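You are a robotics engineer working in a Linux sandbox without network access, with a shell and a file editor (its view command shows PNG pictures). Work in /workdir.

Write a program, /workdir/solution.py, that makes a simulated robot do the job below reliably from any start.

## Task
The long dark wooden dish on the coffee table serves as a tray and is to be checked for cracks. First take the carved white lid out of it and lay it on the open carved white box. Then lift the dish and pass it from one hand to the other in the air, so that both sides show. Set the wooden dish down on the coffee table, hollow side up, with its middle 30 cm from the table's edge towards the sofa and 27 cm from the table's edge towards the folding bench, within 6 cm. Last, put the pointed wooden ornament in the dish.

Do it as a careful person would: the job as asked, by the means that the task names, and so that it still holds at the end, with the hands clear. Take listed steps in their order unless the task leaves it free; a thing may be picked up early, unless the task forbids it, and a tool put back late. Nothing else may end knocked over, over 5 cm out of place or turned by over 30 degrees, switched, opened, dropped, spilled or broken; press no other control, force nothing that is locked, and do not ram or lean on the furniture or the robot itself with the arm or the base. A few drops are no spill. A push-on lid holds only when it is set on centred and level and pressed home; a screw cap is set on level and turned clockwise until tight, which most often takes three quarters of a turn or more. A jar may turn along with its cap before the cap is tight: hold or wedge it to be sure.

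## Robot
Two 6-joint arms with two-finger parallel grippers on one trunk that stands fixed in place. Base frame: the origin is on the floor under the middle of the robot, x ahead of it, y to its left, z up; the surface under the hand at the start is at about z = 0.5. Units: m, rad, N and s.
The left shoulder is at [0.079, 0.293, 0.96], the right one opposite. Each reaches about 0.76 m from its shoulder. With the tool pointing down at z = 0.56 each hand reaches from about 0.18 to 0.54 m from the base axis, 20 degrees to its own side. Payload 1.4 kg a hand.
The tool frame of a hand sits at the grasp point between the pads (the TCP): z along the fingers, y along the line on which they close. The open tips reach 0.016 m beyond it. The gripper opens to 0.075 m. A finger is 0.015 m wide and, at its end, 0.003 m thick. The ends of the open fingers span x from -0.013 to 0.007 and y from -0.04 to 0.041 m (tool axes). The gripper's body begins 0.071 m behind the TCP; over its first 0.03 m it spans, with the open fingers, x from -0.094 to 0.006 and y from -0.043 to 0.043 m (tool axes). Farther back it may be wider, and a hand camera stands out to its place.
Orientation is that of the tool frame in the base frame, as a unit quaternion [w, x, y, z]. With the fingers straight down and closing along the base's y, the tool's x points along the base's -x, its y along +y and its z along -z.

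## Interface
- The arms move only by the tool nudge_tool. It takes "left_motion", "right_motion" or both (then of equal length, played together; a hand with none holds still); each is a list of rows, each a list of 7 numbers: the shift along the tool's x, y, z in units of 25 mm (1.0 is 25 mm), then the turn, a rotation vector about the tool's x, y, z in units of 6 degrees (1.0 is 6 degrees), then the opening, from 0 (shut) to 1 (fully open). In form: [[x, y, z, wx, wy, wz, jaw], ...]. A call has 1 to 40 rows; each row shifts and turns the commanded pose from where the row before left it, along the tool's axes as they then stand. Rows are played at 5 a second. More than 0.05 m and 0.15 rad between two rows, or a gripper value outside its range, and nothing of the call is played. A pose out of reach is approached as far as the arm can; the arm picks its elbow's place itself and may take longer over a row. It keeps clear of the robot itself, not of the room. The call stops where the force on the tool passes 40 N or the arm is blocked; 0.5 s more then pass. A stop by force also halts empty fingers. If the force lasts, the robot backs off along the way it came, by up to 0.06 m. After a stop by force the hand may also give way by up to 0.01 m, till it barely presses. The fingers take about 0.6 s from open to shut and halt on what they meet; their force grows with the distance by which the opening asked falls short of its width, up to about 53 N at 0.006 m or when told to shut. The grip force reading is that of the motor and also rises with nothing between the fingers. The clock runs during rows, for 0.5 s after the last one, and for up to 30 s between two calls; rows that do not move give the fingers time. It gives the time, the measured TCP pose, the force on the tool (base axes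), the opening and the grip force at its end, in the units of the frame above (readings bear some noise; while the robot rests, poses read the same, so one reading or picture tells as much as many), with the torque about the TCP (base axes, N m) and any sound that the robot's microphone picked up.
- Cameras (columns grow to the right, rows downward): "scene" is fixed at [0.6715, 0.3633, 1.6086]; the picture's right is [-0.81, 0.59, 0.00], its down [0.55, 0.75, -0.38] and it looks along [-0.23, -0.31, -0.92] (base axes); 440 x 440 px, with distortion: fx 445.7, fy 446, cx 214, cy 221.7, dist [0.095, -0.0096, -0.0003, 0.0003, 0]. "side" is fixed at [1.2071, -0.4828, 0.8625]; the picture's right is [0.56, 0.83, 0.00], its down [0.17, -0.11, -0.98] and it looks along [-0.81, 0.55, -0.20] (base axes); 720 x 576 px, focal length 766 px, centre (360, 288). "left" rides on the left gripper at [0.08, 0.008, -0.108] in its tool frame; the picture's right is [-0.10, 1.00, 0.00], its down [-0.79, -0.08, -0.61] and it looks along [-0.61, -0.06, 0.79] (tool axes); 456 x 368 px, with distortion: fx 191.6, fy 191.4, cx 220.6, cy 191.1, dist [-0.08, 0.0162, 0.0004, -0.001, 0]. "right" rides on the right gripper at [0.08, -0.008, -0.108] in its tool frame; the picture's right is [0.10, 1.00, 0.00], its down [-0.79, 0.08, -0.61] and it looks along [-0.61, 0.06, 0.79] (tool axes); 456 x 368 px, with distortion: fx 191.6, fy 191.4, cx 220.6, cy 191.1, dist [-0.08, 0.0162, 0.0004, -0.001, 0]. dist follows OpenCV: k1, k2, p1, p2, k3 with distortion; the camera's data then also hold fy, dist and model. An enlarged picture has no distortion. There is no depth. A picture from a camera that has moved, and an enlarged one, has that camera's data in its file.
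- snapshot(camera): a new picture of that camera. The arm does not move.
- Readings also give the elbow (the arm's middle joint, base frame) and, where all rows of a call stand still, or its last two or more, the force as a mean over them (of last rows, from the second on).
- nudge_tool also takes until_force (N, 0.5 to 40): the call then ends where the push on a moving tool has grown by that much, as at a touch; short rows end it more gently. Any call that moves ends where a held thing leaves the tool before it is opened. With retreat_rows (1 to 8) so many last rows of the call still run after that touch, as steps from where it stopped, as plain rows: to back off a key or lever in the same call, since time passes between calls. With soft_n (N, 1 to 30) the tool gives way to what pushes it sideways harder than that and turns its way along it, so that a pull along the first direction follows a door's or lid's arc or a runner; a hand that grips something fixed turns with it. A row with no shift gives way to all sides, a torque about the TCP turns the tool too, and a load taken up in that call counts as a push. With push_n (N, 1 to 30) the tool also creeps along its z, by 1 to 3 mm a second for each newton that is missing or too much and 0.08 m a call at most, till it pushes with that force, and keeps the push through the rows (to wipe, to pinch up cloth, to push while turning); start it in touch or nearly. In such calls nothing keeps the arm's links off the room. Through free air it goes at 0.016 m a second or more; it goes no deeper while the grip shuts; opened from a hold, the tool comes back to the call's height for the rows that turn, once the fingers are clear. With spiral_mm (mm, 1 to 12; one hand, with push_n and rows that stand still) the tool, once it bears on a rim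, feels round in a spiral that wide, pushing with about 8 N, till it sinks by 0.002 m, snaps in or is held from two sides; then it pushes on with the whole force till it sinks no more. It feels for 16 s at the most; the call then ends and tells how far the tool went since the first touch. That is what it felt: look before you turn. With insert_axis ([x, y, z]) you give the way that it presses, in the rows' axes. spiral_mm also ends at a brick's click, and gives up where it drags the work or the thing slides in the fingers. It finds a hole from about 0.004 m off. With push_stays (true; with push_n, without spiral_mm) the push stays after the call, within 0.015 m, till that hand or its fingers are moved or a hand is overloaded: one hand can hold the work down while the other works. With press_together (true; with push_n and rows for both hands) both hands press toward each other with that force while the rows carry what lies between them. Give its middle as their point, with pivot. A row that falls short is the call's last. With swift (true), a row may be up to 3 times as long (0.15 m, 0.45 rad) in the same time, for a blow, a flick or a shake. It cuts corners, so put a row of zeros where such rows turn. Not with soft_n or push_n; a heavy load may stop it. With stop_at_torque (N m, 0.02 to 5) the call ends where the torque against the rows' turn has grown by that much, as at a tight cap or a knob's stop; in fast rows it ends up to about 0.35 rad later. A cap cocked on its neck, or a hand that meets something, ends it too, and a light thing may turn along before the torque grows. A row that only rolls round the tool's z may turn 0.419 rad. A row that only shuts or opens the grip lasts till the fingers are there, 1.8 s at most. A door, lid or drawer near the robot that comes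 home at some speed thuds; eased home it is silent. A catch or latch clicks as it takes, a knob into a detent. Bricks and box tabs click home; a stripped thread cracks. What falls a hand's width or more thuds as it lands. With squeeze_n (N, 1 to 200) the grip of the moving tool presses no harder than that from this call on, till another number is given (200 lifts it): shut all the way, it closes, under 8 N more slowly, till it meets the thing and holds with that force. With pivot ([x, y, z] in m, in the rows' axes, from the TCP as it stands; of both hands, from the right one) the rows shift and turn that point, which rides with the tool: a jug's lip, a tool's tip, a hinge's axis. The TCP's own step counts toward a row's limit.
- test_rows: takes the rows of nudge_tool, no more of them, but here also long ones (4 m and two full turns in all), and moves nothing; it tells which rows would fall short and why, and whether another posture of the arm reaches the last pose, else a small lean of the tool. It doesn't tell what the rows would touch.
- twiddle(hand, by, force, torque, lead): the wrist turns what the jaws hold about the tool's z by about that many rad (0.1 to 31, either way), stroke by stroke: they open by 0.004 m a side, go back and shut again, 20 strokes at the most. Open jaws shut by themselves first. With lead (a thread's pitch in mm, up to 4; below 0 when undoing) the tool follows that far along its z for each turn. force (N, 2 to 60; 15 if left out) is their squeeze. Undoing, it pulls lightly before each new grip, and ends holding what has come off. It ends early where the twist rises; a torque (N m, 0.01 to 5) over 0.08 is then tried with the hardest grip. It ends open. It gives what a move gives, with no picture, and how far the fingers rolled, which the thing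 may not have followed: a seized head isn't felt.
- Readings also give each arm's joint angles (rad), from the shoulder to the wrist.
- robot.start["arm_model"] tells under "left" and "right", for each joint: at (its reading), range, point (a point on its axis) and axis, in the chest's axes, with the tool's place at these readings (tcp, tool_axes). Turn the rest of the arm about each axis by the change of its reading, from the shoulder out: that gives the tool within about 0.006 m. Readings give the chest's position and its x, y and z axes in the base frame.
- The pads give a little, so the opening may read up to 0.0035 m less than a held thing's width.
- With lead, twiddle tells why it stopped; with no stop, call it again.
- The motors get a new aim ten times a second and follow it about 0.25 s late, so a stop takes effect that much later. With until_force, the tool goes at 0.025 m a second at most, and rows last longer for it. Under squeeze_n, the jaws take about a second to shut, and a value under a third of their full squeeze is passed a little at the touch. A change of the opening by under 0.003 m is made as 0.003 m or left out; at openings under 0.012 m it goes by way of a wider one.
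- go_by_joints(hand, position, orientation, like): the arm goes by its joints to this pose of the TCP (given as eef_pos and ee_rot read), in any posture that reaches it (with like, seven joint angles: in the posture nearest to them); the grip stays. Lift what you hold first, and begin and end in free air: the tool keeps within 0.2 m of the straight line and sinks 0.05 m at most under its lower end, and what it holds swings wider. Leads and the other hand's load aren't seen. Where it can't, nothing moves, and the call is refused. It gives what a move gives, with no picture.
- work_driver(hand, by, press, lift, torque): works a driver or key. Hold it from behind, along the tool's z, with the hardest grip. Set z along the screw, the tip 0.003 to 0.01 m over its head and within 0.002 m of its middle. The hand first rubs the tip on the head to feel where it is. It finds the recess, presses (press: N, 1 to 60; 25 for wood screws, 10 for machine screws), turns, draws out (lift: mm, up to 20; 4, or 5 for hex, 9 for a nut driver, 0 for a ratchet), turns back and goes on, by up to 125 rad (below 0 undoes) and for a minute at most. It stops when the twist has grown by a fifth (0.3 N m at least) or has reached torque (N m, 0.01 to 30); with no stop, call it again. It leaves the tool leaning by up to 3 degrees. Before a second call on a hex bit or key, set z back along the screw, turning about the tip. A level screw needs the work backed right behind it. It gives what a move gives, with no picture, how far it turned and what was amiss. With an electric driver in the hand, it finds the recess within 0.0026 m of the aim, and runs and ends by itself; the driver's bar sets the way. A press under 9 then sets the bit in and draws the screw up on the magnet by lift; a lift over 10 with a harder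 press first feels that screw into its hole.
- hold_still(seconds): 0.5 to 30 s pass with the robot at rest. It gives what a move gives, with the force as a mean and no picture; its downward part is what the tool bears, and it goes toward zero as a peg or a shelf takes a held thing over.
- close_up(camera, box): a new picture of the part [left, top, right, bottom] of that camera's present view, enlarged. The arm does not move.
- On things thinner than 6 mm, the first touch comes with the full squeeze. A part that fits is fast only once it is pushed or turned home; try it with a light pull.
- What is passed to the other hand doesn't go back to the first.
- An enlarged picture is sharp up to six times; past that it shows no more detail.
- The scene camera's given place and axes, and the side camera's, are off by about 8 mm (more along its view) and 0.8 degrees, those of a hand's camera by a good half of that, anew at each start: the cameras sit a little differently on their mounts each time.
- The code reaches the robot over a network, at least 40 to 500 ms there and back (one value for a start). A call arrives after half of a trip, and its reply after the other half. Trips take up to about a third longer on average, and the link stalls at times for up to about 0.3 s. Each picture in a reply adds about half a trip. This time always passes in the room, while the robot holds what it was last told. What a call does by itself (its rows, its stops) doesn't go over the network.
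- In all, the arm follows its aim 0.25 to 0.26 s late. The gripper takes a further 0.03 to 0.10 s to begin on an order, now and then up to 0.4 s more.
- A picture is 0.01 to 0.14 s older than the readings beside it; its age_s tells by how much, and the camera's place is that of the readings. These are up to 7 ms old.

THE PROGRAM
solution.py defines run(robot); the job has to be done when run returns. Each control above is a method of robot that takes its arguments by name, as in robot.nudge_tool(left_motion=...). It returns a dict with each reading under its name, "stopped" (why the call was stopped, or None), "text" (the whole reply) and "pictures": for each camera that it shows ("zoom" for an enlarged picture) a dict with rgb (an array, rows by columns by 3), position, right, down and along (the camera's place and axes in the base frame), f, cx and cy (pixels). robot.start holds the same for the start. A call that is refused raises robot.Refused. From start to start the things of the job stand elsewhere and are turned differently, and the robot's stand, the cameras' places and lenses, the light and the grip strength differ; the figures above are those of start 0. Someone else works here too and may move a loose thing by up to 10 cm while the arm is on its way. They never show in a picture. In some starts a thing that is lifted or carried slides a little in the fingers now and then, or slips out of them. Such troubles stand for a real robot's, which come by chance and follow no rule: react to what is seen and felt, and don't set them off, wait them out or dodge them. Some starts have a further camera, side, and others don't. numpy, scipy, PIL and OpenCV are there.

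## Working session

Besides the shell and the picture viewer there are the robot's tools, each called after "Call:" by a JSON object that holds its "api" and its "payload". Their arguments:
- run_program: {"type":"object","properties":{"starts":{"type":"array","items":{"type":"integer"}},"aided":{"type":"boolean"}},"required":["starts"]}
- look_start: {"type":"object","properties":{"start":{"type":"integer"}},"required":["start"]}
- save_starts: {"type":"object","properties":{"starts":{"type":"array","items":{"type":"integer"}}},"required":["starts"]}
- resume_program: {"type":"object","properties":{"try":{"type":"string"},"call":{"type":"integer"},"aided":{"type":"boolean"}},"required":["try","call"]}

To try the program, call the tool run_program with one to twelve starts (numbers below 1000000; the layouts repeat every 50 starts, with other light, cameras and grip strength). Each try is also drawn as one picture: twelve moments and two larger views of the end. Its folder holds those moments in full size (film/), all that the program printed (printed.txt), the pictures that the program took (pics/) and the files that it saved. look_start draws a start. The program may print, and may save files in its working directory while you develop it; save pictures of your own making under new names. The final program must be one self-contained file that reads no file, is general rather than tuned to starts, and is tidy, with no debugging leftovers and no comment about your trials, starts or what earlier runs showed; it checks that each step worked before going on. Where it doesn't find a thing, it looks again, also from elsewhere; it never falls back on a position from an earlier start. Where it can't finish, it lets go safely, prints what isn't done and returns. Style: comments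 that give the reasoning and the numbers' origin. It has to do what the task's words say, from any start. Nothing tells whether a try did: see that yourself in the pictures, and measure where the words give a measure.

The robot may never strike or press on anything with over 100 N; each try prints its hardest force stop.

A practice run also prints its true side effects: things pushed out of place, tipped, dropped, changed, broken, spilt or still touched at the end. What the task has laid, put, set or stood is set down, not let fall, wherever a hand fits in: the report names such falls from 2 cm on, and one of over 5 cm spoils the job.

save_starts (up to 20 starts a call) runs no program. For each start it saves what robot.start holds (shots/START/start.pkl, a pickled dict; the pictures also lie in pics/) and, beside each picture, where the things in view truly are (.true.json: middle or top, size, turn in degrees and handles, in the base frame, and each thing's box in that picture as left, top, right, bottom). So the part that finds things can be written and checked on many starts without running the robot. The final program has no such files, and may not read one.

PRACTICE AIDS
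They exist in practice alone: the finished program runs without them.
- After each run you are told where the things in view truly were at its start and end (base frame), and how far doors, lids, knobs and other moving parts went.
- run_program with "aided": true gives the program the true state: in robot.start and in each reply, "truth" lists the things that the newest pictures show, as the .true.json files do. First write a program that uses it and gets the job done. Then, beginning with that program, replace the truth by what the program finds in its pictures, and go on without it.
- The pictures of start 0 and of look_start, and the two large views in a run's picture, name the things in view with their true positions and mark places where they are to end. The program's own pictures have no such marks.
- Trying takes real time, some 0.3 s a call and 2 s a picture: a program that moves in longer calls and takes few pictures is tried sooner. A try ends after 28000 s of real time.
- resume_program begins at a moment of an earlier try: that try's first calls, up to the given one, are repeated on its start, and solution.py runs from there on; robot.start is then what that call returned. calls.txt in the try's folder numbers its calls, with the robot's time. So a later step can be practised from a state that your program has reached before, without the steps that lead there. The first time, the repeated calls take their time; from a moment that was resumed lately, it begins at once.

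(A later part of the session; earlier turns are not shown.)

```bash
cd /workdir && cat src/p4*.py src/p5*.py src/p6*.py
```

```text
# --------------------------------------------------------------------------------------
# The arms: joint angles for a pose, and the room that a hand takes.
# --------------------------------------------------------------------------------------

# What the arms refuse to enter, as test_rows tells it: the trunk and the beam across it
# (half depth, half width, lowest and highest z), and a ball round each arm's shoulder.
BODY, SHOULDER_RADIUS = ((0.172, 0.2, 0.0, 0.88), (0.172, 0.43, 0.79, 0.88)), 0.08
# Balls (x, y, z, radius) round the last bend and the wrist motor, then, in the tool's frame,
# round the camera, the barrel's end and the hand's body.
BULK = np.array([(0, 0, 0, 0.045), (0, 0, 0, 0.04), (0.084, 0, -0.117, 0.025),
                 (-0.044, 0, -0.19, 0.035), (-0.044, 0, -0.07, 0.07)])


class Linkage:
    """An arm turns about the vertical, bends three times in that plane, then swings and
    rolls the hand. That has a closed solution; the lengths come from the robot's model."""

    def __init__(self, model, chest):
        self.used = [k for k, (low, high) in enumerate(model["range"]) if high > low]
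        at, self.limits, points, axes = (np.array(model[key], float)[self.used]
                                         for key in ("at", "range", "point", "axis"))
        self.at, self.points, self.axes = at, points + chest, unit(axes)
        self.tool = pose(np.add(model["tcp"], chest),
                         Rotation.from_matrix(np.transpose(model["tool_axes"])).as_matrix())
        self.base, shoulder, elbow, knuckle, swing, roll = self.points
        wrist = roll + self.axes[5] * ((swing - roll) @ self.axes[5])
        self.wrist = apply(inv(self.tool), wrist)
        self.shoulder = np.linalg.norm((shoulder - self.base)[:2]), shoulder[2]
        self.lengths = np.linalg.norm(np.diff([shoulder, elbow, knuckle, wrist], axis=0), axis=1)
        across = np.cross(Z, unit((wrist - self.base) * (1, 1, 0)))
        z = self.tool[:3, 2]
        self.signs = np.sign(np.sum(self.axes * [Z, across, across, across, np.cross(z, across), z], axis=1))
        self.zero = 0.0
        self.zero = at - self.solve(self.tool)[0]

    def solve(self, T):
        """Joint angles (rad), the places of elbow, last bend and wrist motor, and how
        much further (m) the arm could stretch; below 0 the pose is out of reach."""
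        upper, fore, link = self.lengths
        x, y, z = T[:3, :3].T
        wrist = apply(T, self.wrist)
        azimuth = np.arctan2(wrist[1] - self.base[1], wrist[0] - self.base[0])
        out = np.array([np.cos(azimuth), np.sin(azimuth), 0])
        across = np.array([-out[1], out[0], 0])
        pitch = np.arctan2(z @ out, z[2]) % (2 * np.pi)
        knuckle = wrist - link * (np.sin(pitch) * out + np.cos(pitch) * Z)
        shoulder = np.r_[(self.base + self.shoulder[0] * out)[:2], self.shoulder[1]]
        span = knuckle - shoulder
        reach = np.linalg.norm(span)
        bend = np.arccos(np.clip((reach ** 2 - upper ** 2 - fore ** 2) / (2 * upper * fore), -1, 1))
        lift = (np.arctan2(span @ out, span[2]) % (2 * np.pi)
                - np.arctan2(fore * np.sin(bend), upper + fore * np.cos(bend)))
        elbow = shoulder + upper * (np.sin(lift) * out + np.cos(lift) * Z)
        swing_axis = np.sin(pitch) * Z - np.cos(pitch) * out
        angles = np.array([azimuth, lift, bend, pitch - lift - bend, np.arcsin(np.clip(z @ across, -1, 1)),
                           np.arctan2(swing_axis @ y, -swing_axis @ x)])
        places = np.array([elbow, knuckle, wrist + 0.045 * swing_axis])
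        return self.zero + self.signs * angles, places, upper + fore - reach

    def forward(self, angles):
        T = np.eye(4)
        for point, axis, angle in zip(self.points, self.axes, angles - self.at):
            T = T @ about(point, from_rotvec(axis * angle))
        return T @ self.tool

    def ease(self, T):
        """How far a pose is from the arm's limits and the trunk, in rad; 0.1 m count as 1 rad.
        In the last 12 mm of its stretch the arm jerks and its force reading runs wild."""
        angles, places, spare = self.solve(T)
        balls = np.vstack([places[1:], apply(T, BULK[2:, :3])])
        room = np.min([np.linalg.norm(balls - self.points[1], axis=1) - SHOULDER_RADIUS,
                       *(outside_block(balls, *part) for part in BODY)] - BULK[:, 3])
        return min(*(angles - self.limits[:, 0]), *(self.limits[:, 1] - angles), 10 * min(spare - 0.012, room))


class Setback(Exception):
    """A step did not work out. The hands let go safely and the table is looked at anew."""


class Link:
    """The robot, with its newest readings."""

    def __init__(self, robot):
        self.robot, self.readings = robot, robot.start

    def nudge(self, hand, rows):
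        try:
            self.readings = self.robot.nudge_tool(**{f"{hand}_motion": rows})
        except self.robot.Refused as refusal:
            raise Setback(f"a move was refused: {refusal}") from refusal
        # A row that falls short is no stop, but any rows after it are not played.
        short = len(rows) > 1 and "out of reach" in self.readings["text"]
        return self.readings["stopped"] or (short and "out of reach")

    def picture(self, camera, box=None):
        if box is None:
            return View.of(self.robot.snapshot(camera=camera)["pictures"][camera])
        reply = self.robot.close_up(camera=camera, box=box)
        return View.of(reply["pictures"]["zoom"])


# A joint comes to rest this far (rad) short of its aim, whichever way it last went:
# half the dead band seen in the joint readings when a move is reversed.
FRICTION = np.array([4, 15, 10, 8, 7, 6]) / 1000
BRISK, STEADY, GENTLE = 0.03, 0.018, 0.005  # mean step of a row, m; 1 m goes with 3 rad


class Arm:
    """One arm. `read` is the tool's pose by the motors, `pose` the best belief of where it
    truly is among the things on the table."""

    def __init__(self, link, name):
        self.link, self.name = link, name
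        start = link.robot.start
        self.linkage = Linkage(start["arm_model"][name], np.array(start["chest position"]))
        self.aim, self.opening = self.read, 1.0
        self.offset, self.skew = np.zeros(3), np.eye(3)
        self.load = None
        self.lens = View.of(start["pictures"][name])
        self.mount = inv(self.read) @ self.lens.camera

    def reading(self, key):
        return self.link.readings[f"{self.name}_{key}"]

    @property
    def read(self):
        w, x, y, z = self.reading("ee_rot")
        return pose(self.reading("eef_pos"), Rotation.from_quat([x, y, z, w]).as_matrix())

    @property
    def pose(self):
        return shifted(self.read @ pose(R=self.skew), self.offset)

    @property
    def gap(self):
        return self.reading("finger_gap")

    def as_read(self, T):
        return shifted(T @ pose(R=self.skew.T), -self.offset)

    def is_at(self, T):
        """Take note that the tool is truly at T."""
        read = self.read
        self.offset, self.skew = T[:3, 3] - read[:3, 3], read[:3, :3].T @ T[:3, :3]

    def forget(self, offset):
        """Start afresh from an offset: the arm's own error changes with its posture."""
        self.offset, self.skew = offset, np.eye(3)

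    def angles(self, T):
        return self.linkage.solve(self.as_read(T))[0]

    def ease(self, T):
        return self.linkage.ease(self.as_read(T))

    def way(self, A, B, shares, straight):
        """Poses from A to B, in a straight line or with all joints turning evenly."""
        if straight:
            return [between(A, B, share) for share in shares]
        a, b = self.angles(A), self.angles(B)
        return [shifted(self.linkage.forward(a + share * (b - a)) @ pose(R=self.skew), self.offset)
                for share in shares]

    def move(self, goal, step=STEADY, straight=True, boldness=1.0):
        """Go to a pose, easing in and out, with each joint's aim leading by its friction.
        Any trailing beyond the friction comes from a load, and the aim keeps that too."""
        distance, angle = apart(self.pose, goal)
        count = int(np.ceil(max(distance, np.radians(angle) / 3) / step)) + 1
        shares = np.linspace(0, 1, count + 1)[1:]
        rest = self.angles(self.pose)
        lead = np.clip(self.linkage.solve(self.aim)[0] - rest, -FRICTION, FRICTION)
        aims = [self.linkage.forward(rest + lead)]
        for T in self.way(self.pose, goal, shares ** 2 * (3 - 2 * shares), straight):
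            ahead = self.angles(T) - rest
            way = np.sign(ahead) * (np.abs(ahead) > FRICTION / 6)  # less is within its scatter
            lead = np.where(way, way * np.maximum(way * lead, boldness * FRICTION), lead)
            rest = rest + ahead * np.abs(way)
            aims.append(self.linkage.forward(rest + lead))
        self._play(aims)

    def _play(self, aims):
        rows = []
        for A, B in zip(aims, aims[1:]):
            distance, angle = apart(A, B)
            parts = int(max(distance / 0.048, angle / 8.3)) + 1  # a row: 0.05 m, 8.6 degrees
            for k in range(parts):
                change = inv(between(A, B, k / parts)) @ between(A, B, (k + 1) / parts)
                rows.append([*(change[:3, 3] / 0.025).tolist(),
                             *(np.degrees(to_rotvec(change[:3, :3])) / 6).tolist(), self.opening])
        for first in range(0, len(rows), 40):
            stopped = self.link.nudge(self.name, rows[first:first + 40])
            if stopped:
                self.aim = self.read
                raise Setback(f"the {self.name} arm was stopped: {stopped}")
        self.aim = aims[-1]

    def settle(self, goal):
        """Go to a pose nearby. The joints stick and slip, so a move lands within about
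        2 mm, 1 mm across the fingers; one that lands worse is corrected."""
        self.move(goal, GENTLE, boldness=0.9)
        for _ in range(5):
            miss = np.abs(apply(inv(goal), self.pose[:3, 3]))
            say("   settle", (apply(inv(goal), self.pose[:3, 3]) * 1000).round(1))  #DBG
            if np.all(miss < (0.002, 0.0012, 0.002)):
                break
            if miss.max() > 0.009:
                raise Setback(f"something holds the {self.name} hand back")
            self.move(goal, GENTLE, boldness=0.6)

    def relieve(self, shift):
        """Take back the way by which the aim has been pushed into a support."""
        aim = self.aim
        self._play([aim, shifted(aim, shift)])
        self.aim = aim

    def grip(self, gap):
        self.opening = float(np.clip(gap / JAW, 0, 1))
        self._play([self.aim, self.aim])

    def body(self, T, gap):
        """Points on the hand and arm with the tool at T, and the radius around each."""
        elbow, knuckle, motor = self.linkage.solve(self.as_read(T))[1] + self.offset
        links = np.vstack([np.linspace(elbow, knuckle, 6), motor])
        hand = apply(T, hand_points(round(gap, 3)))
        return np.vstack([hand, links]), np.r_[np.zeros(len(hand)), np.full(6, 0.045), 0.04]

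    def look(self, point=None, half=0.0):
        """A view from the hand without its own fingers, enlarged to `half` m round a point."""
        camera = self.pose @ self.mount
        box = None if point is None else frame_on(View(self.lens.rgb, camera, self.lens.K), point, half)
        view = self.link.picture(self.name, box).placed(camera)
        view.hide(gripper_shape(self.gap), self.pose, int(view.K[0, 0] / 70))
        return view

    def find_camera(self):
        """The camera sits some mm off its stated place. Its view of the open fingers over
        the plain floor tells where it is from them, which is all that a grasp needs."""
        view = View(self.lens.rgb, self.mount, self.lens.K)
        view = self.link.picture(self.name, frame_on(view, np.zeros(3), 0.065)).placed(self.mount)
        view.hide(Shape([block(0.052, 0.1, -0.1, -0.05, -0.044)], 1.0), np.eye(4))
        fingers = Shape(finger_lofts(self.gap), 0.002, greyness, 0.2)
        poses = distinct(sweep(view, fingers, [np.eye(4)], 32, 0.002, level=False), 3, (0.002, 8))
        found = best_fit(view, fingers, poses, (0.004,) * 3 + (0.45,) * 3,
                         pivot=view.eye, prior=np.eye(4), spans=(8, 6, 4, 3))
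        say(self.name, "fingers", six(found.T), f"{found.share:.2f}")  #DBG
        show(view, fingers, found.T, "fingers")  #DBG
        if found.share > 0.4:
            self.mount = inv(found.T) @ self.mount


# --------------------------------------------------------------------------------------
# What is on the table, as the fixed camera sees it.
# --------------------------------------------------------------------------------------

def onto_dish(own):
    """The points of the dish's hollow side that lie nearest under or over these."""
    x = np.clip(own[:, 0], -DISH_HALF, DISH_HALF)
    y = np.clip(own[:, 1], -dish_half_width(x), dish_half_width(x))
    return np.column_stack([x, y, dish_surface(x, y)])


def outside_dish(own):
    return np.minimum(np.linalg.norm(own - onto_dish(own) + Z * DISH_WALL / 2, axis=1) - DISH_WALL / 2,
                      outside_block(own, 0.056, 0.037, 0, 0.02))


def outside_candle(own):
    radius = np.interp(own[:, 2], (0.085, 0.105), (CANDLE_RADIUS, 0.041))  # the jar has a neck
    return np.maximum(np.hypot(own[:, 0], own[:, 1]) - radius, own[:, 2] - CANDLE_HIGH)


# How far points, given in a thing's frame, are from it.
OUTSIDE = {
    "candle": outside_candle,
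    "box": lambda own: np.minimum(outside_block(own, 0.053, 0.053, -BOX_FOOT, 0.018),
                                  outside_block(own, BOX_HALF, BOX_HALF, 0, BOX_HIGH + LID_HIGH)),
    "dish": outside_dish,
    "ornament": lambda own: outside_block(own, 0.036, ORNAMENT_HALF, 0, 0.142),
}


# In the order of the search: each find rules out a place for those after it.
SHAPES = {"dish": DISH, "lid": LID, "box": BOX, "candle": CANDLE, "ornament": ORNAMENT}
# The ornament on a level floor, its middle over the origin: upright, or lying along y on
# either face or on either narrow side. The sides slant by 6 degrees.
UPRIGHT = np.eye(4)
ORNAMENT_RESTS = [UPRIGHT,
                  pose((0, 0.065, ORNAMENT_HALF), turn(X, 90)),
                  pose((0, -0.065, ORNAMENT_HALF), turn(X, -90)),
                  pose((0, -0.065, 0.029), turn(Z, 90) @ turn(Y, 84)),
                  pose((0, 0.065, 0.036), turn(Z, 90) @ turn(Y, -96))]


def levelled(T, z):
    return on_table(T[0, 3], T[1, 3], z, heading(T))


def at_level(T, eye, z):
    """A pose set level at a height, where the line of sight from `eye` meets it."""
    ray = T[:3, 3] - eye
    return levelled(shifted(T, ray * (z - T[2, 3]) / ray[2]), z)


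def level_distance(A, B):
    return np.linalg.norm(A[:2, 3] - B[:2, 3])


def over_dish(own, margin=0.0):
    """Which points, given in the dish's frame, lie within its outline."""
    x, y = np.abs(own[:, :2]).T
    return (x < DISH_HALF + margin) & (y < dish_half_width(x) + margin)


class FixedCamera:
    """The camera over the table. The table's top is level and its height is known, which
    corrects the camera's stated place in all but a shift along the table."""

    def __init__(self, link):
        self.link, self.whole, self.correction = link, None, np.eye(4)

    def find_table(self):
        self.whole = self.link.picture("scene")
        found = find_table(self.whole)
        say("table", six(found.T), f"{found.share:.2f}")  #DBG
        if found.share < 0.3:
            raise Setback("the table is not found")
        table = levelled(found.T, TABLE_Z)
        self.correction = table @ inv(found.T)
        self.whole = self.whole.placed(self.correction @ self.whole.camera)
        return table

    def look(self, point=None, half=0.0):
        view = self.link.picture("scene", None if point is None else frame_on(self.whole, point, half))
        return view.placed(self.correction @ view.camera)


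class Room:
    """The poses of the things. They count in the fixed camera's frame, which is up to
    25 mm off the robot's; each arm learns its own offset from what its camera sees."""

    def __init__(self):
        self.table, self.things = None, {}

    def clearance(self, points, radii=0.0, skip=()):
        gaps = [OUTSIDE[name](apply(inv(T), points)) for name, T in self.things.items()
                if name in OUTSIDE and name not in skip]
        if "table" not in skip:
            gaps.append(points[:, 2] - TABLE_Z)
        return np.min(np.min(gaps, axis=0) - radii)

    def search(self, look, names):
        """Find these things anew in the views that `look` gives, and return the missing
        ones. Those keep their last pose, as something to stay clear of."""
        whole, missing = look(), []
        for name in names:
            T = getattr(self, f"_find_{name}")(look, whole)
            if T is None:
                missing.append(name)
            else:
                self.things[name] = T
        say_room(self, missing)  #DBG
        return missing

    def _sightings(self, look, whole, name, height, step, full, pixel, enough):
        """Where a level thing shows, with the enlarged view that it shows in. Its last
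        place is tried first, then the likely ones in the whole view."""
        shape, level = SHAPES[name], on_table(0, 0, TABLE_Z + height)

        def guesses():
            if name in self.things:
                yield levelled(self.things[name], min(self.things[name][2, 3], TABLE_Z + 0.055))
            yield from candidates(whole, self.table, shape, level, step, full, pixel)

        for T in guesses():
            view = look(apply(T, shape.middle), shape.radius + 0.04)
            found = settle_on(view, shape, spun(T, step, full), 0.015, pixel / 2, STANDING)
            say(" ", name, six(found.T), f"{found.share:.2f}")  #DBG
            if found.share > enough:
                yield found.T, view

    def _find_candle(self, look, whole):
        white = [self.things[name] for name in ("lid", "box") if name in self.things]
        poses = [T for T in candidates(whole, self.table, CANDLE, on_table(0, 0, TABLE_Z), 90, 90, 0.004, 6)
                 if all(level_distance(T, other) > CANDLE_RADIUS + 0.01 for other in white)]
        found = best_fit(whole, CANDLE, poses, STANDING, spans=(3, 2, 2))
        say("  candle", six(found.T), f"{found.share:.2f}")  #DBG
        return levelled(found.T, TABLE_Z) if found.share > 0.3 else None

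    def _find_dish(self, look, whole):
        for T, view in self._sightings(look, whole, "dish", 0.0, 5, 180, 0.005, 0.45):
            return at_level(T, view.eye, TABLE_Z)

    def _find_lid(self, look, whole):
        """It may lie aslant, so a rough match is put on its support and then fitted afresh."""
        for seen, view in self._sightings(look, whole, "lid", LID_IN_DISH, 10, 90, 0.0025, 0.22):
            T = at_level(seen, view.eye, TABLE_Z + BOX_FOOT + BOX_HIGH + LID_PLUG)
            if "box" not in self.things or level_distance(T, self.things["box"]) > BOX_HALF:
                T = at_level(seen, view.eye, TABLE_Z + LID_IN_DISH)
                T = raised(self._rested(LID, T, view.eye), LID_PLUG)
            poses = [T @ pose(R=turn(Z, angle)) for angle in range(-40, 50, 10)]
            found = settle_on(view, LID, poses, 0.01, 0.001, (0.01, 0.01, 0.001, 3, 3, 10))
            if found.share < 0.6:
                poses = [T @ pose(R=tilt @ turn(Z, angle)) for tilt in tilts(20) for angle in range(-40, 50, 10)]
                found = settle_on(view, LID, poses, 0.01, 0.001, (0.01, 0.01, 0.001, 8, 8, 10), keep=8)
                T = found.T
            say("  lid again", six(found.T), f"{found.share:.2f}")  #DBG
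            if found.share > 0.55:
                return pose(found.T[:3, 3], T[:3, :3] @ turn(Z, heading(inv(T) @ found.T)))

    def _find_box(self, look, whole):
        box, lid = self.things.get("box"), self.things.get("lid")
        if box is not None and lid is not None and level_distance(lid, box) < 2 * BOX_HALF:
            return box  # the lid hides it
        for T, view in self._sightings(look, whole, "box", BOX_FOOT, 10, 90, 0.0025, 0.55):
            if lid is None or level_distance(T, lid) > 2 * BOX_HALF:
                return at_level(T, view.eye, TABLE_Z + BOX_FOOT)

    def _find_ornament(self, look, whole):
        """The first yellow spot where its outline fits and has its colour within."""
        usual = np.median(seen_on(whole, TABLE, self.table, yellowness))
        for spot in yellow_spots(whole, self.table, usual):
            if "candle" in self.things and level_distance(pose(spot), self.things["candle"]) < 0.07:
                continue  # its wax is yellow too
            view, fits = look(spot, 0.13), []
            for rest in ORNAMENT_RESTS:
                poses = [on_table(*spot[:2], TABLE_Z + 0.01, yaw) @ rest for yaw in range(0, 360, 10)]
                T = settle_on(view, ORNAMENT, poses, 0.07, 0.0015, STANDING, keep=8).T @ inv(rest)
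                T = self._rested(ORNAMENT, levelled(T, T[2, 3]) @ rest, view.eye)
                loose = 0.5 if lean(T @ inv(rest)) < 0.5 else 5  # in the dish it may lean
                middle = apply(T, ORNAMENT.middle)
                poses = [about(middle, tilt) @ way for way in (T, T @ MIRRORED) for tilt in tilts(loose)]
                fits.append(best_fit(view, ORNAMENT, poses, (0.01, 0.01, 0.002, loose, loose, 10), pivot=middle))
            found = max(fits, key=lambda f: f.share)
            yellow = seen_on(view, ORNAMENT, found.T, yellowness) > usual + 0.025
            say("  ornament", six(found.T), np.array([f.share for f in fits]).round(2), round(yellow.sum() / (yellow.size + 1), 2))  #DBG
            show(view, ORNAMENT, found.T, "findornament")  #DBG
            if found.share > 0.45 and yellow.sum() > 0.25 * yellow.size and within_table(self.table, found.T[:3, 3]):
                return found.T

    def _rested(self, shape, T, eye):
        """A level pose, moved along the line of sight and tilted onto the dish or table."""
        heights = apply(T, shape.corners)[:, 2]
        feet = shape.corners[heights < heights.min() + 0.003]
        ray = apply(T, shape.middle) - eye
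        for _ in range(3):
            points, floor = apply(T, feet), np.full(len(feet), TABLE_Z)
            if "dish" in self.things:
                own = apply(inv(self.things["dish"]), points)
                if over_dish(own.mean(axis=0, keepdims=True))[0]:
                    floor += onto_dish(own)[:, 2]
            centre = points.mean(axis=0)
            basis = np.column_stack([(points - centre)[:, :2], np.ones(len(feet))])
            plane = np.linalg.lstsq(basis, floor - points[:, 2], rcond=None)[0]
            rise = plane[2] + np.max(floor - points[:, 2] - basis @ plane)
            slope = np.clip((plane[1], -plane[0], 0), -0.4, 0.4)
            T = shifted(about(centre, from_rotvec(slope)) @ T, ray * rise / ray[2])
        return T
```

```bash
cd /workdir && cat src/p7*.py
```

```text
# --------------------------------------------------------------------------------------
# Moving about, looking, taking and setting down with the hands.
# --------------------------------------------------------------------------------------

FINGERTIP = np.array([0.0024, 0, 0.016])  # the middle of the fingers' ends, in the tool's frame
PAD = np.array([-0.005, 0, -0.002])  # the middle of the pads' last 35 mm
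EMPTY = 0.002  # fingers that shut closer than this hold nothing
# The share of its outline that must meet edges in a hand's picture. Much of the dish's
# lies against shadow; a match on clutter gets about half of this.
ENOUGH = {"lid": 0.6, "box": 0.5, "dish": 0.3, "ornament": 0.5}


class Load:
    """A thing in the fingers: its pose in the tool's frame, the gap that frees it, and
    where it can be set down if the step has to be given up."""

    def __init__(self, name, held, gap=JAW, home=None):
        self.name, self.shape, self.held, self.gap, self.home = name, SHAPES[name], held, gap, home

    def tool_for(self, T):
        return T @ inv(self.held)


def best_of(plans, complaint):
    """Of plans that begin with their score, the rest of the best one."""
    score, *plan = max(plans, key=lambda plan: plan[0], default=(-1,))
    if score < 0:
        raise Setback(complaint)
    say("plan score", round(score, 2))  #DBG
    return plan


class Hands:
    """Both arms, and moves that keep them clear of the things on the table."""

    def __init__(self, robot):
        self.link = Link(robot)
        self.room, self.camera = Room(), FixedCamera(self.link)
        self.arms = self.right, self.left = Arm(self.link, "right"), Arm(self.link, "left")
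        self.offset = np.zeros(3)  # the part of the arms' offsets that is the fixed camera's

    def comfort(self, arm, poses, gap=JAW, skip=(), load=None):
        """How well the worst of some poses suits: 1 is ample, that is 0.4 rad from the
        limits and 20 mm from things, and below 0 won't do."""
        least = min(1.0, *((arm.ease(T) - 0.03) / 0.37 for T in poses))
        for T in poses:
            if least > 0:
                least = min(least, self.clearance(arm, T, gap, skip, load) / 0.02)
        return least

    def clearance(self, arm, T, gap, skip=(), load=None):
        least = self.room.clearance(*arm.body(T, gap), skip)
        if load:  # the arm keeps itself clear of the robot's body, but not what it holds
            points = apply(T @ load.held, load.shape.corners)
            least = min(least, self.room.clearance(points, 0.0, skip),
                        *(outside_block(points, *part).min() for part in BODY))
        return least

    @staticmethod
    def separation(one, another):
        """The gap between two bodies, each given as points and their radii."""
        distances, nearest = cKDTree(one[0]).query(another[0])
        return np.min(distances - one[1][nearest] - another[1])

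    def travel(self, arm, goal):
        """Go up, across and down, no higher than it takes to pass 40 mm from everything.
        A load is carried slowly and, if the joints allow, without tilting on the way."""
        other, routes = self.right if arm is self.left else self.left, []
        beside = other.body(other.pose, other.gap)
        heights = sorted(product((0, 0.04, 0.08, 0.13, 0.19, 0.26), repeat=2), key=sum)
        # Under a load the joints' aims run 0.1 rad ahead of them, and so meet the limits sooner.
        ample = min(0.22, arm.ease(arm.pose), arm.ease(goal)) - 0.02 if arm.load else -1
        for straight, (up, down) in product((True, False) if arm.load else (False,), heights):
            a, b = raised(arm.pose, up), raised(goal, down)
            way = arm.way(a, b, np.linspace(0, 1, 17), straight)
            ease = min(arm.ease(T) for T in way[0 if up else 1:])
            if ease > min(0.05, arm.ease(arm.pose)):
                room = min(self.clearance(arm, T, arm.gap, load=arm.load) for T in way)
                room = min(room, *(self.separation(beside, arm.body(T, arm.gap)) for T in way[::2]))
                room = room if ease > ample else min(room, 0.01 + ease / 10)
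                routes.append((room - 0.01, straight, up, down, a, b))
                if room > 0.04:
                    break
        straight, up, down, a, b = best_of(routes, f"the {arm.name} arm has no free way")
        say(arm.name, "travel", straight, up, down)  #DBG
        if up:
            arm.move(a)
        arm.move(b, STEADY if arm.load else BRISK, straight)
        if down:
            arm.move(goal)

    def parking(self, arm):
        """Beside the table, where the arm hides nothing from the fixed camera."""
        side = 1 if arm is self.left else -1
        goal = pose((0.2, 0.55 * side, 0.88), turn(Z, 60 * side) @ turn(Y, 20) @ DOWN)
        return shifted(goal @ pose(R=arm.skew), arm.offset)

    def parked(self, arm):
        return apart(arm.pose, self.parking(arm))[0] < 0.03

    def park(self, arm):
        if not self.parked(arm):
            self.travel(arm, self.parking(arm))

    def survey(self):
        """Find all things with the fixed camera. What it misses, a hand's camera looks for
        from above the table's one half and then the other."""
        for arm in self.arms:
            self.park(arm)
            arm.forget(self.offset)
        if self.room.table is None:
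            for arm in self.arms:
                arm.find_camera()
            self.room.table = self.camera.find_table()
        missing = self.room.search(self.camera.look, list(SHAPES))
        for arm, side in ((self.left, 1), (self.right, -1)):
            if missing:
                over = apply(self.room.table, (-0.12, 0.2 * side, 0.35))
                self.travel(arm, pose(over, turn(Y, -8) @ DOWN))  # the table shows beside the fingers
                found, = self.sight(arm, TABLE, [self.room.table], 0.05, 3)
                if found.share > 0.3:
                    arm.is_at(self.room.table @ inv(found.T) @ arm.pose)
                missing = self.room.search(arm.look, missing)
                self.park(arm)
                arm.forget(self.offset)
        if missing:
            raise Setback("not found: " + ", ".join(missing))

    def sight(self, arm, shape, guesses, reach, slack):
        """Fit a shape in a hand's picture, within `reach` m and `slack` degrees of each guess."""
        middle, fits = apply(guesses[0], shape.middle), []
        view = arm.look(middle, shape.radius + reach)
        if arm.load:
            view.hide(arm.load.shape, arm.pose @ arm.load.held, 4)
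        towards = unit(middle - view.eye)
        turns = [np.eye(3)] + [turn(axis, angle) for axis in (Z, towards) for angle in (-slack, slack)]
        for guess in guesses:
            poses = [shifted(about(middle, R) @ guess, towards * depth)
                     for R in turns for depth in np.linspace(-0.6, 0.6, 5) * reach]
            fits.append(settle_on(view, shape, poses, reach, max(0.0009, shape.radius / 100),
                                  (reach / 3,) * 3 + (slack / 2,) * 3, keep=20, level=False,
                                  prior=guess, pivot=arm.pose[:3, 3]))
            found = fits[-1]  #DBG
            say(arm.name, "sees", name_of(shape), six(found.T @ inv(guess))[3:], ((found.T - guess)[:3, 3] * 1000).round(1), f"{found.share:.2f}")  #DBG
            if found.share >= max(f.share for f in fits): show(view, shape, found.T, name_of(shape), guess)  #DBG
        return fits

    def register(self, arm, name, reach, slack, or_turned=None, aslant=False):
        """Correct the arm's belief so that a thing which it sees is where it is known to be.
        If that takes more than `reach` m, it is the thing that has been moved. If it may lie
        `aslant`, any turn that is seen counts as its own. Returns whether the thing fits
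        clearly better when turned as `or_turned` tells."""
        guesses = [self.room.things[name]]
        guesses += [] if or_turned is None else [guesses[0] @ or_turned]
        fits = self.sight(arm, SHAPES[name], guesses, reach, slack)
        turned = int(fits[-1].share > fits[0].share + 0.06)
        found, known = fits[turned], guesses[turned]
        known = pose(known[:3, 3], found.T[:3, :3]) if aslant else known
        truly = known @ inv(found.T) @ arm.pose
        if found.share < ENOUGH[name] or level_distance(truly, arm.pose) > reach:
            raise Setback(f"the {name} is not seen where it was")
        self.room.things[name] = known
        arm.is_at(truly)
        say("   offset", (arm.offset * 1000).round(1), "skew", six(pose(R=arm.skew))[3:])  #DBG
        return turned

    def take(self, arm, name, grip, gaps):
        """Shut the fingers, and see by their gap that they hold the thing."""
        before = arm.opening * JAW
        arm.grip(0)
        say("gap", arm.gap, arm.reading("grip_force"))  #DBG
        if not gaps[0] < arm.gap < gaps[1]:
            arm.grip(before)
            raise Setback(f"the {arm.name} hand missed the {name}")
        arm.load = Load(name, inv(grip), before, self.room.things.pop(name))

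    def check_load(self, arm):
        """See how the load lies now. It may have slid, or swivelled between the pads."""
        shape, held = arm.load.shape, arm.load.held
        if arm.gap < EMPTY:
            raise Setback(f"the {arm.load.name} has slipped out")
        guess, pad = arm.pose @ held, apply(arm.pose, PAD)
        if shape is DISH:  # the hand's own camera sees it edge on
            view = self.camera.look(apply(guess, shape.middle), shape.radius + 0.05)
            poses = [about(pad, turn(Z, angle)) @ guess for angle in range(-24, 25, 3)]
            found = settle_on(view, shape, poses, 0.035, 0.0025, (0.02, 0.02, 0.004, 1.5, 1.5, 15),
                              keep=6, prior=guess, pivot=pad)
        else:
            view = arm.look(apply(guess, shape.middle), shape.radius + 0.01)
            play = 0.012 if shape is ORNAMENT else 0.004  # its point can slide 34 mm down the pads
            poses = [raised(arm.pose @ about(PAD, turn(Y, angle)) @ held, -slide)
                     for slide, angle in product(np.arange(0, 3 * play, 0.012), range(-16, 17, 4))]
            found = settle_on(view, shape, poses, 0.012, 0.0009, (0.004, 0.004, play, 3, 3, 3),
                              keep=16, level=False, prior=guess, pivot=pad)
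        say(arm.name, "holds", six(pose(-PAD) @ inv(arm.pose) @ found.T @ inv(held) @ pose(PAD)), f"{found.share:.2f}", arm.gap)  #DBG
        show(view, shape, found.T, "held" + arm.load.name, arm.pose @ held)  #DBG
        if found.share > 0.3:
            arm.load.held = inv(arm.pose) @ found.T

    def carry_to(self, arm, T):
        """Bring the load to a pose; the second go makes up for what it slid and sagged."""
        self.travel(arm, arm.load.tool_for(T))
        self.check_load(arm)
        if arm.ease(arm.load.tool_for(T)) > 0.03:
            arm.move(arm.load.tool_for(T))

    def lower(self, arm, most, short):
        """Sink in 5 mm steps till the hand has fallen `short` m behind its aim: the load
        then rests. The arm is so soft that 10 mm mean only some 4 N; its force reading,
        with 5 N of friction in it, could not tell that."""
        start, behind = arm.pose, 0.0
        while behind < short:
            before = arm.pose[2, 3]
            if start[2, 3] - before > most or arm.gap < EMPTY:
                raise Setback(f"the {arm.name} hand meets no support")
            arm.move(raised(start, before - start[2, 3] - 0.005), GENTLE, boldness=0.8)
            behind = max(0.0, behind + 0.004 - (before - arm.pose[2, 3]))
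            say("   lower", round(arm.pose[2, 3], 4), round(behind, 4), arm.reading("wrist_force"))  #DBG
        arm.relieve(behind * Z)

    def release(self, arm, gap=None):
        """Open by a little first, so that the thing settles while the pads still guide it."""
        load, arm.load = arm.load, None
        self.room.things[load.name] = arm.pose @ load.held
        arm.grip(arm.gap + 0.005)
        arm.grip(gap or load.gap)

    def back_off(self, arm):
        """Draw the fingers out along their length, as far as the joints allow up to 70 mm."""
        least = min(0.03, arm.ease(arm.pose))
        for by in (0.07, 0.05, 0.03):
            if arm.ease(backed(arm.pose, by)) > least:
                return arm.move(backed(arm.pose, by), GENTLE)

    def free_hands(self):
        """After a setback: empty hands withdraw, and a load goes back to a safe place."""
        for arm in self.arms:
            if arm.load:
                arm.grip(0)
                arm.load = arm.load if arm.gap > EMPTY else None
        for arm in sorted(self.arms, key=lambda arm: arm.load is not None):
            if arm.load:
                self.room.things.pop(arm.load.name, None)  # offered to the other hand, it counts among them
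                self.carry_to(arm, raised(arm.load.home, 0.045))
                self.lower(arm, 0.09, 0.008)
                self.release(arm)
            if not self.parked(arm):
                self.back_off(arm)
                self.park(arm)

    def let_go(self):
        """The last resort: what is still held is lowered straight down till it rests."""
        for arm in self.arms:
            with suppress(Setback):
                if arm.load:
                    self.lower(arm, 0.4, 0.008)
                    self.release(arm)
                    self.back_off(arm)
```

```bash
cd /workdir && cat src/p8*.py | head -230
```

```text
# --------------------------------------------------------------------------------------
# The job.
# --------------------------------------------------------------------------------------

def lid_grip(quarter, tilt, under):
    """The tool in the lid's frame: across two edges, leaning about the line of closing,
    its tips so far under the plate."""
    R = turn(Z, 90 * quarter) @ turn(Y, -tilt) @ DOWN
    return pose(-under * Z - R @ FINGERTIP, R)


def dish_grip(x, y, bearing, flip):
    """The tool in the dish's frame: one finger on the wall at (x, y) and one under it, both
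    pointing along a bearing. `flip` tells which finger is on top."""
    slopes = [(dish_surface(x + a, y + b) - dish_surface(x - a, y - b)) / 2e-4 for a, b in 1e-4 * np.eye(2)]
    along = turn(Z, bearing) @ X
    R = axes_from(along + Z * (along[:2] @ slopes), flip * np.array([-slopes[0], -slopes[1], 1]))
    return pose((x, y, dish_surface(x, y) - DISH_WALL / 2) - R @ PAD, R)


HALF_TURN = pose(R=turn(Z, 180))  # the dish is the same both ways round
DISH_GAPS = (EMPTY, 0.016)  # its wall is 5 mm thick, and curved between flat pads
DISH_OPEN, DISH_LOOSE = 0.05, 0.022  # the fingers' gap at its ends or in the air, and near the table


def end_grips():
    """Grips on the dish's raised ends, which leave room for a hand, with their merits."""
    for end, bearing, flip in product((np.eye(4), HALF_TURN), (0, -15, 15, -30, 30), (1, -1)):
        yield 1 - abs(bearing) / 60, end @ dish_grip(-0.192, 0, bearing, flip)


def side_grips():
    """Grips on a side, clear of the feet. The nearer the middle, the less torque they bear."""
    for x, oblique, flip in product((-0.075, -0.025, 0, 0.025, 0.075), (-30, -15, 0, 15, 30), (1, -1)):
        yield 1 - 4 * abs(x) - abs(oblique) / 300, dish_grip(x, dish_half_width(x) - 0.014, oblique - 90, flip)


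def ornament_grips(upright):
    """Merit, tool pose in the ornament's frame, and the gaps that it may shut to. The flat
    faces are pinched above the ball; at the end of the arm's reach, askew by their edges.
    The narrow sides are taken where they run parallel, with the tool so far over that the
    point stays 8 mm off the hand's body. If it lies, the tool leans up to 48 degrees to either end."""
    if upright:
        faces = [*product([0], range(0, 71, 7), [0.108]), *product((-20, 20, -40, 40), (56, 63, 70), [0.108])]
        sides = [*product(range(56, 76, 3), [0.084])]
    else:
        faces = [*product([0], range(42, 139, 6), (0.045, 0.108))]
        sides = [*product(range(42, 139, 6), (0.035, 0.06, 0.084))]
    for half_turn in (0, 180):
        for askew, tilt, high in faces:
            R = turn(Z, half_turn + askew) @ turn(Y, -tilt) @ DOWN
            yield 0.2 if askew else 1.0, pose((0.007, 0, high) - R @ PAD, R), (0.025, 0.06 if askew else 0.035)
        for tilt, high in sides:
            R = turn(Z, half_turn + 90) @ turn(Y, -tilt) @ DOWN
            yield 0.6 - abs(high - 0.07), pose((0.005, 0, high) - R @ (PAD + 0.011 * Z), R), (0.055, 0.069)


class Job(Hands):

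    def __init__(self, robot):
        super().__init__(robot)
        self.lid_handled = self.passed = self.shown = False
        self.lid_came_from = None
        self.failures, self.chance = 0, np.random.default_rng(0)

    def choose(self, plans, complaint):
        """The best plan; after two setbacks running, any good one, to try it another way."""
        least = 0.4 if self.failures >= 2 else 1.0
        return best_of([(score * self.chance.uniform(least, 1), *plan) for score, *plan in plans], complaint)

    # ---- the lid

    def lid_on_box(self):
        """Centred within 8 mm and square within 12 degrees, it covers the opening. The box
        under it is hidden and may have shifted; that shows when the lid, lifted and laid
        again on the box as the hand sees it, comes back to the same place."""
        lid, box, before = self.room.things["lid"], self.room.things["box"], self.lid_came_from
        off = level_distance(lid, box)
        centred = off < 0.008 and abs((heading(inv(box) @ lid) + 45) % 90 - 45) < 12
        came_back = off < BOX_HALF and before is not None and level_distance(lid, before) < 0.005
        if centred or came_back:  # from now on, all that counts is that it stays there
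            self.room.things["box"] = levelled(lid, TABLE_Z + BOX_FOOT)
        return centred or came_back

    def plan_lid(self, arms, quarters):
        lid, seat = self.room.things["lid"], self.room.things["box"] @ pose(BOX_HIGH * Z)
        # Level in the dish it has 5 mm of room under its edges; anywhere else only its plug's 2 mm.
        in_dish = over_dish(apply(inv(self.room.things["dish"]), [lid[:3, 3]]))[0]
        under = 0.003 if in_dish and not self.lid_handled else 0.0
        plans = []
        for arm, quarter, tilt in product(arms, quarters, range(0, 61, 3)):
            grip = lid_grip(quarter, tilt, under)
            pick = self.comfort(arm, [lid @ grip, raised(lid @ grip, 0.08)], skip=("dish", "table", "box"))
            # The fingers have 3.5 mm to spare on each side. The arm lands within 1 mm across
            # its own plane, but only within 4 mm along it.
            outward = unit((lid[:3, 3] - arm.linkage.base) * (1, 1, 0))
            pick *= 1 - 0.8 * ((lid @ grip)[:3, 1] @ outward) ** 4
            if pick > 0 and self.clearance(arm, raised(lid @ grip, 0.012), JAW) > 0:
                for spin in range(4):
                    place = seat @ pose(R=turn(Z, 90 * spin))
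                    put = self.comfort(arm, [place @ grip, raised(place @ grip, 0.08)], skip=("box",))
                    plans.append((pick * put * (1 - abs(tilt - 24) / 100), arm, quarter, grip, place))
        return self.choose(plans, "no hand reaches both lid and box")

    def take_lid(self):
        """Returns the arm that holds the lid, and the lid's seat on the box."""
        def over(height):
            return self.room.things["lid"] @ raised(grip, height)

        arm, quarter, grip, _ = self.plan_lid(self.arms, range(4))
        arm.grip(JAW)
        self.travel(arm, raised(over(0), 0.08))
        self.register(arm, "lid", 0.045, 10 if self.lid_handled else 6, aslant=self.lid_handled)
        _, _, grip, seat = self.plan_lid([arm], [quarter])  # the arm now knows how far it has to stretch
        say("lid tilt", round(180 - lean(grip)), "lean", round(lean(self.room.things["lid"])))  #DBG
        # A finger that has landed on the 7 mm plate stands 8 mm over its underside; a lower
        # one is on the dish's wall, and may still do.
        for low_enough in (0.0045, 0.0058, 0.0065):
            arm.move(over(0.025))
            self.register(arm, "lid", 0.015, 6 if self.lid_handled else 3, aslant=self.lid_handled)
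            arm.settle(over(0.014))
            self.lid_handled = True
            arm.move(over(0), GENTLE, boldness=0.9)
            say("at lid", six(inv(over(0)) @ arm.pose), apply(inv(self.room.things["lid"]) @ arm.pose, FINGERTIP))  #DBG
            if apply(inv(self.room.things["lid"]) @ arm.pose, FINGERTIP)[2] < low_enough:
                self.take(arm, "lid", grip, (0.063, 0.0705))
                return arm, seat
            arm.relieve((arm.pose - over(0))[:3, 3])
        raise Setback("a finger keeps landing on the lid")

    def lay_lid(self):
        self.lid_came_from = None
        arm, seat = self.take_lid()
        home = arm.load.home
        arm.move(raised(arm.pose, 0.04), GENTLE)
        self.check_load(arm)
        self.travel(arm, arm.load.tool_for(raised(seat, 0.075)))  # from here the whole rim shows
        self.register(arm, "box", 0.025, 3)
        self.offset = arm.offset * (1, 1, 0)
        arm.move(arm.load.tool_for(raised(seat, 0.025)))
        self.check_load(arm)
        # Pressed on the rim, the soft arm would slide 5 mm outward and drag the box along; so
        # the plug stays 3 mm over it, and the lower fingertip 2 mm.
        tips = apply(inv(arm.load.held), [FINGERTIP + side * LID_HALF * Y for side in (1, -1)])
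        height = max(LID_PLUG + 0.003, 0.002 - tips[:, 2].min())
        say("height", round(height, 4))  #DBG
        arm.move(arm.load.tool_for(raised(seat, height + 0.007)), GENTLE)
        arm.settle(arm.load.tool_for(raised(seat, height)))
        say("at seat", six(inv(seat) @ arm.pose @ arm.load.held))  #DBG
        self.release(arm)
        self.lid_came_from = home
        arm.move(raised(arm.pose, 0.04), GENTLE)

    # ---- the dish

    def dish_goal(self):
        """30 cm from the table's edge on the sofa's side (ahead), 27 cm from the bench's (left)."""
        return apply(self.room.table, (TABLE_HALF[0] - 0.30, TABLE_HALF[1] - 0.27, 0))

    def dish_in_place(self):
        """Of the 6 cm allowed, 1.5 cm are kept for the error of measuring."""
        return level_distance(self.room.things["dish"], pose(self.dish_goal())) < 0.045

    def dish_landings(self, arm, grips):
        """Merit, grip and pose for the ways to set the dish down, best first. Its side is
        only 36 mm high, so it may come down on the far edge of its feet, which keeps the
        hand off the table."""
        things, landings = self.room.things, []
        dish = things.pop("dish")
        for yaw, shift in product(range(0, 360, 10), (0, 0.015)):
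            goal = on_table(*(self.dish_goal() + shift * Y), yaw)
            fits = min(1.0, self.room.clearance(apply(goal, DISH.corners), skip=("table",)) / 0.035)
            ways = []
            for (merit, grip), roll in product(grips, (3, 8)) if fits > 0.3 else ():
                side = np.sign(np.round(grip[1, 3], 1 if abs(grip[0, 3]) > 0.15 else 3))
                place = goal @ about(-0.037 * side * Y, turn(X, roll * side))
                tool = place @ grip
                score = self.comfort(arm, [tool, backed(tool, 0.05), raised(tool, 0.1)], DISH_LOOSE, ("table",))
                if score > 0:
                    low = self.room.clearance(*arm.body(tool, DISH_LOOSE))
                    score = min(score, fits, 0.5 + low / 0.012)
                    ways.append((score * (merit - roll / 50 - 8 * shift), grip, place))
            if ways:  # the ornament must still be within reach afterwards
                things["dish"] = goal
                later = self.ornament_prospect()
                del things["dish"]
                landings += [(way[0] * np.clip(later / 0.6, 0.02, 1), *way[1:]) for way in ways]
        things["dish"] = dish
        return sorted((way for way in landings if way[0] > 0), key=lambda way: -way[0])

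    def dish_picks(self, arm, grips, gap):
        """The grips by which an arm can lift the dish from where it stands."""
        for merit, grip in grips:
            tool = self.room.things["dish"] @ grip
            score = self.comfort(arm, [tool, backed(tool, 0.06), raised(tool, 0.12)], gap, ("dish", "table"))
            if score > 0 and self.clearance(arm, tool, gap, ("dish",)) > 0:
                yield score * merit, grip

    def plan_pass(self, giver, taker):
        """The giver's grip, the dish's pose for the passing, the taker's grip, and the landing."""
        dish = self.room.things["dish"]
        first, = self.choose(self.dish_picks(giver, end_grips(), DISH_OPEN), "no end of the dish is within reach")
        meetings = []
        for x, y, z, yaw in product((0.46, 0.52, 0.58), (-0.12, -0.06, 0, 0.06, 0.12), (0.69, 0.73),
                                    range(10, 100, 10)):
            meeting = on_table(x, y, z, yaw) @ (HALF_TURN if first[0, 3] > 0 else np.eye(4))
            tool = meeting @ first
            score = self.comfort(giver, [tool, backed(tool, 0.07)], DISH_OPEN, ("dish",), Load("dish", inv(first)))
            if score > 0.3:
                meetings.append((score * (1 - apart(meeting, dish)[0] / 2), meeting))
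        plans = []
        for merit, grip, place in self.dish_landings(taker, list(side_grips()))[:40]:
            if plans and merit < max(plan[0] for plan in plans):
                break
            for (score, meeting), flipped in product(meetings, (np.eye(4), HALF_TURN)):
                tool = meeting @ flipped @ grip
                score = min(score, self.comfort(taker, [tool, backed(tool, 0.09)], DISH_OPEN, ("dish",)))
                if score > 0.2:
                    gap = self.separation(giver.body(meeting @ first, DISH_OPEN), taker.body(tool, DISH_OPEN))
                    plans.append((merit * min(score, gap / 0.05, 1), meeting, flipped @ grip, place @ flipped))
        return first, *self.choose(plans, "no way to pass the dish and set it down")

    def take_dish(self, arm, grip, gap):
        """Look from above first, against the table; then along the wall, for its height."""
        grasp = self.room.things["dish"] @ grip
        arm.grip(gap)
        rise = max(up for up in (0, 0.04, 0.08) if up == 0 or arm.ease(raised(backed(grasp, 0.08), up)) > 0.1)
        self.travel(arm, raised(backed(grasp, 0.08), rise))
```

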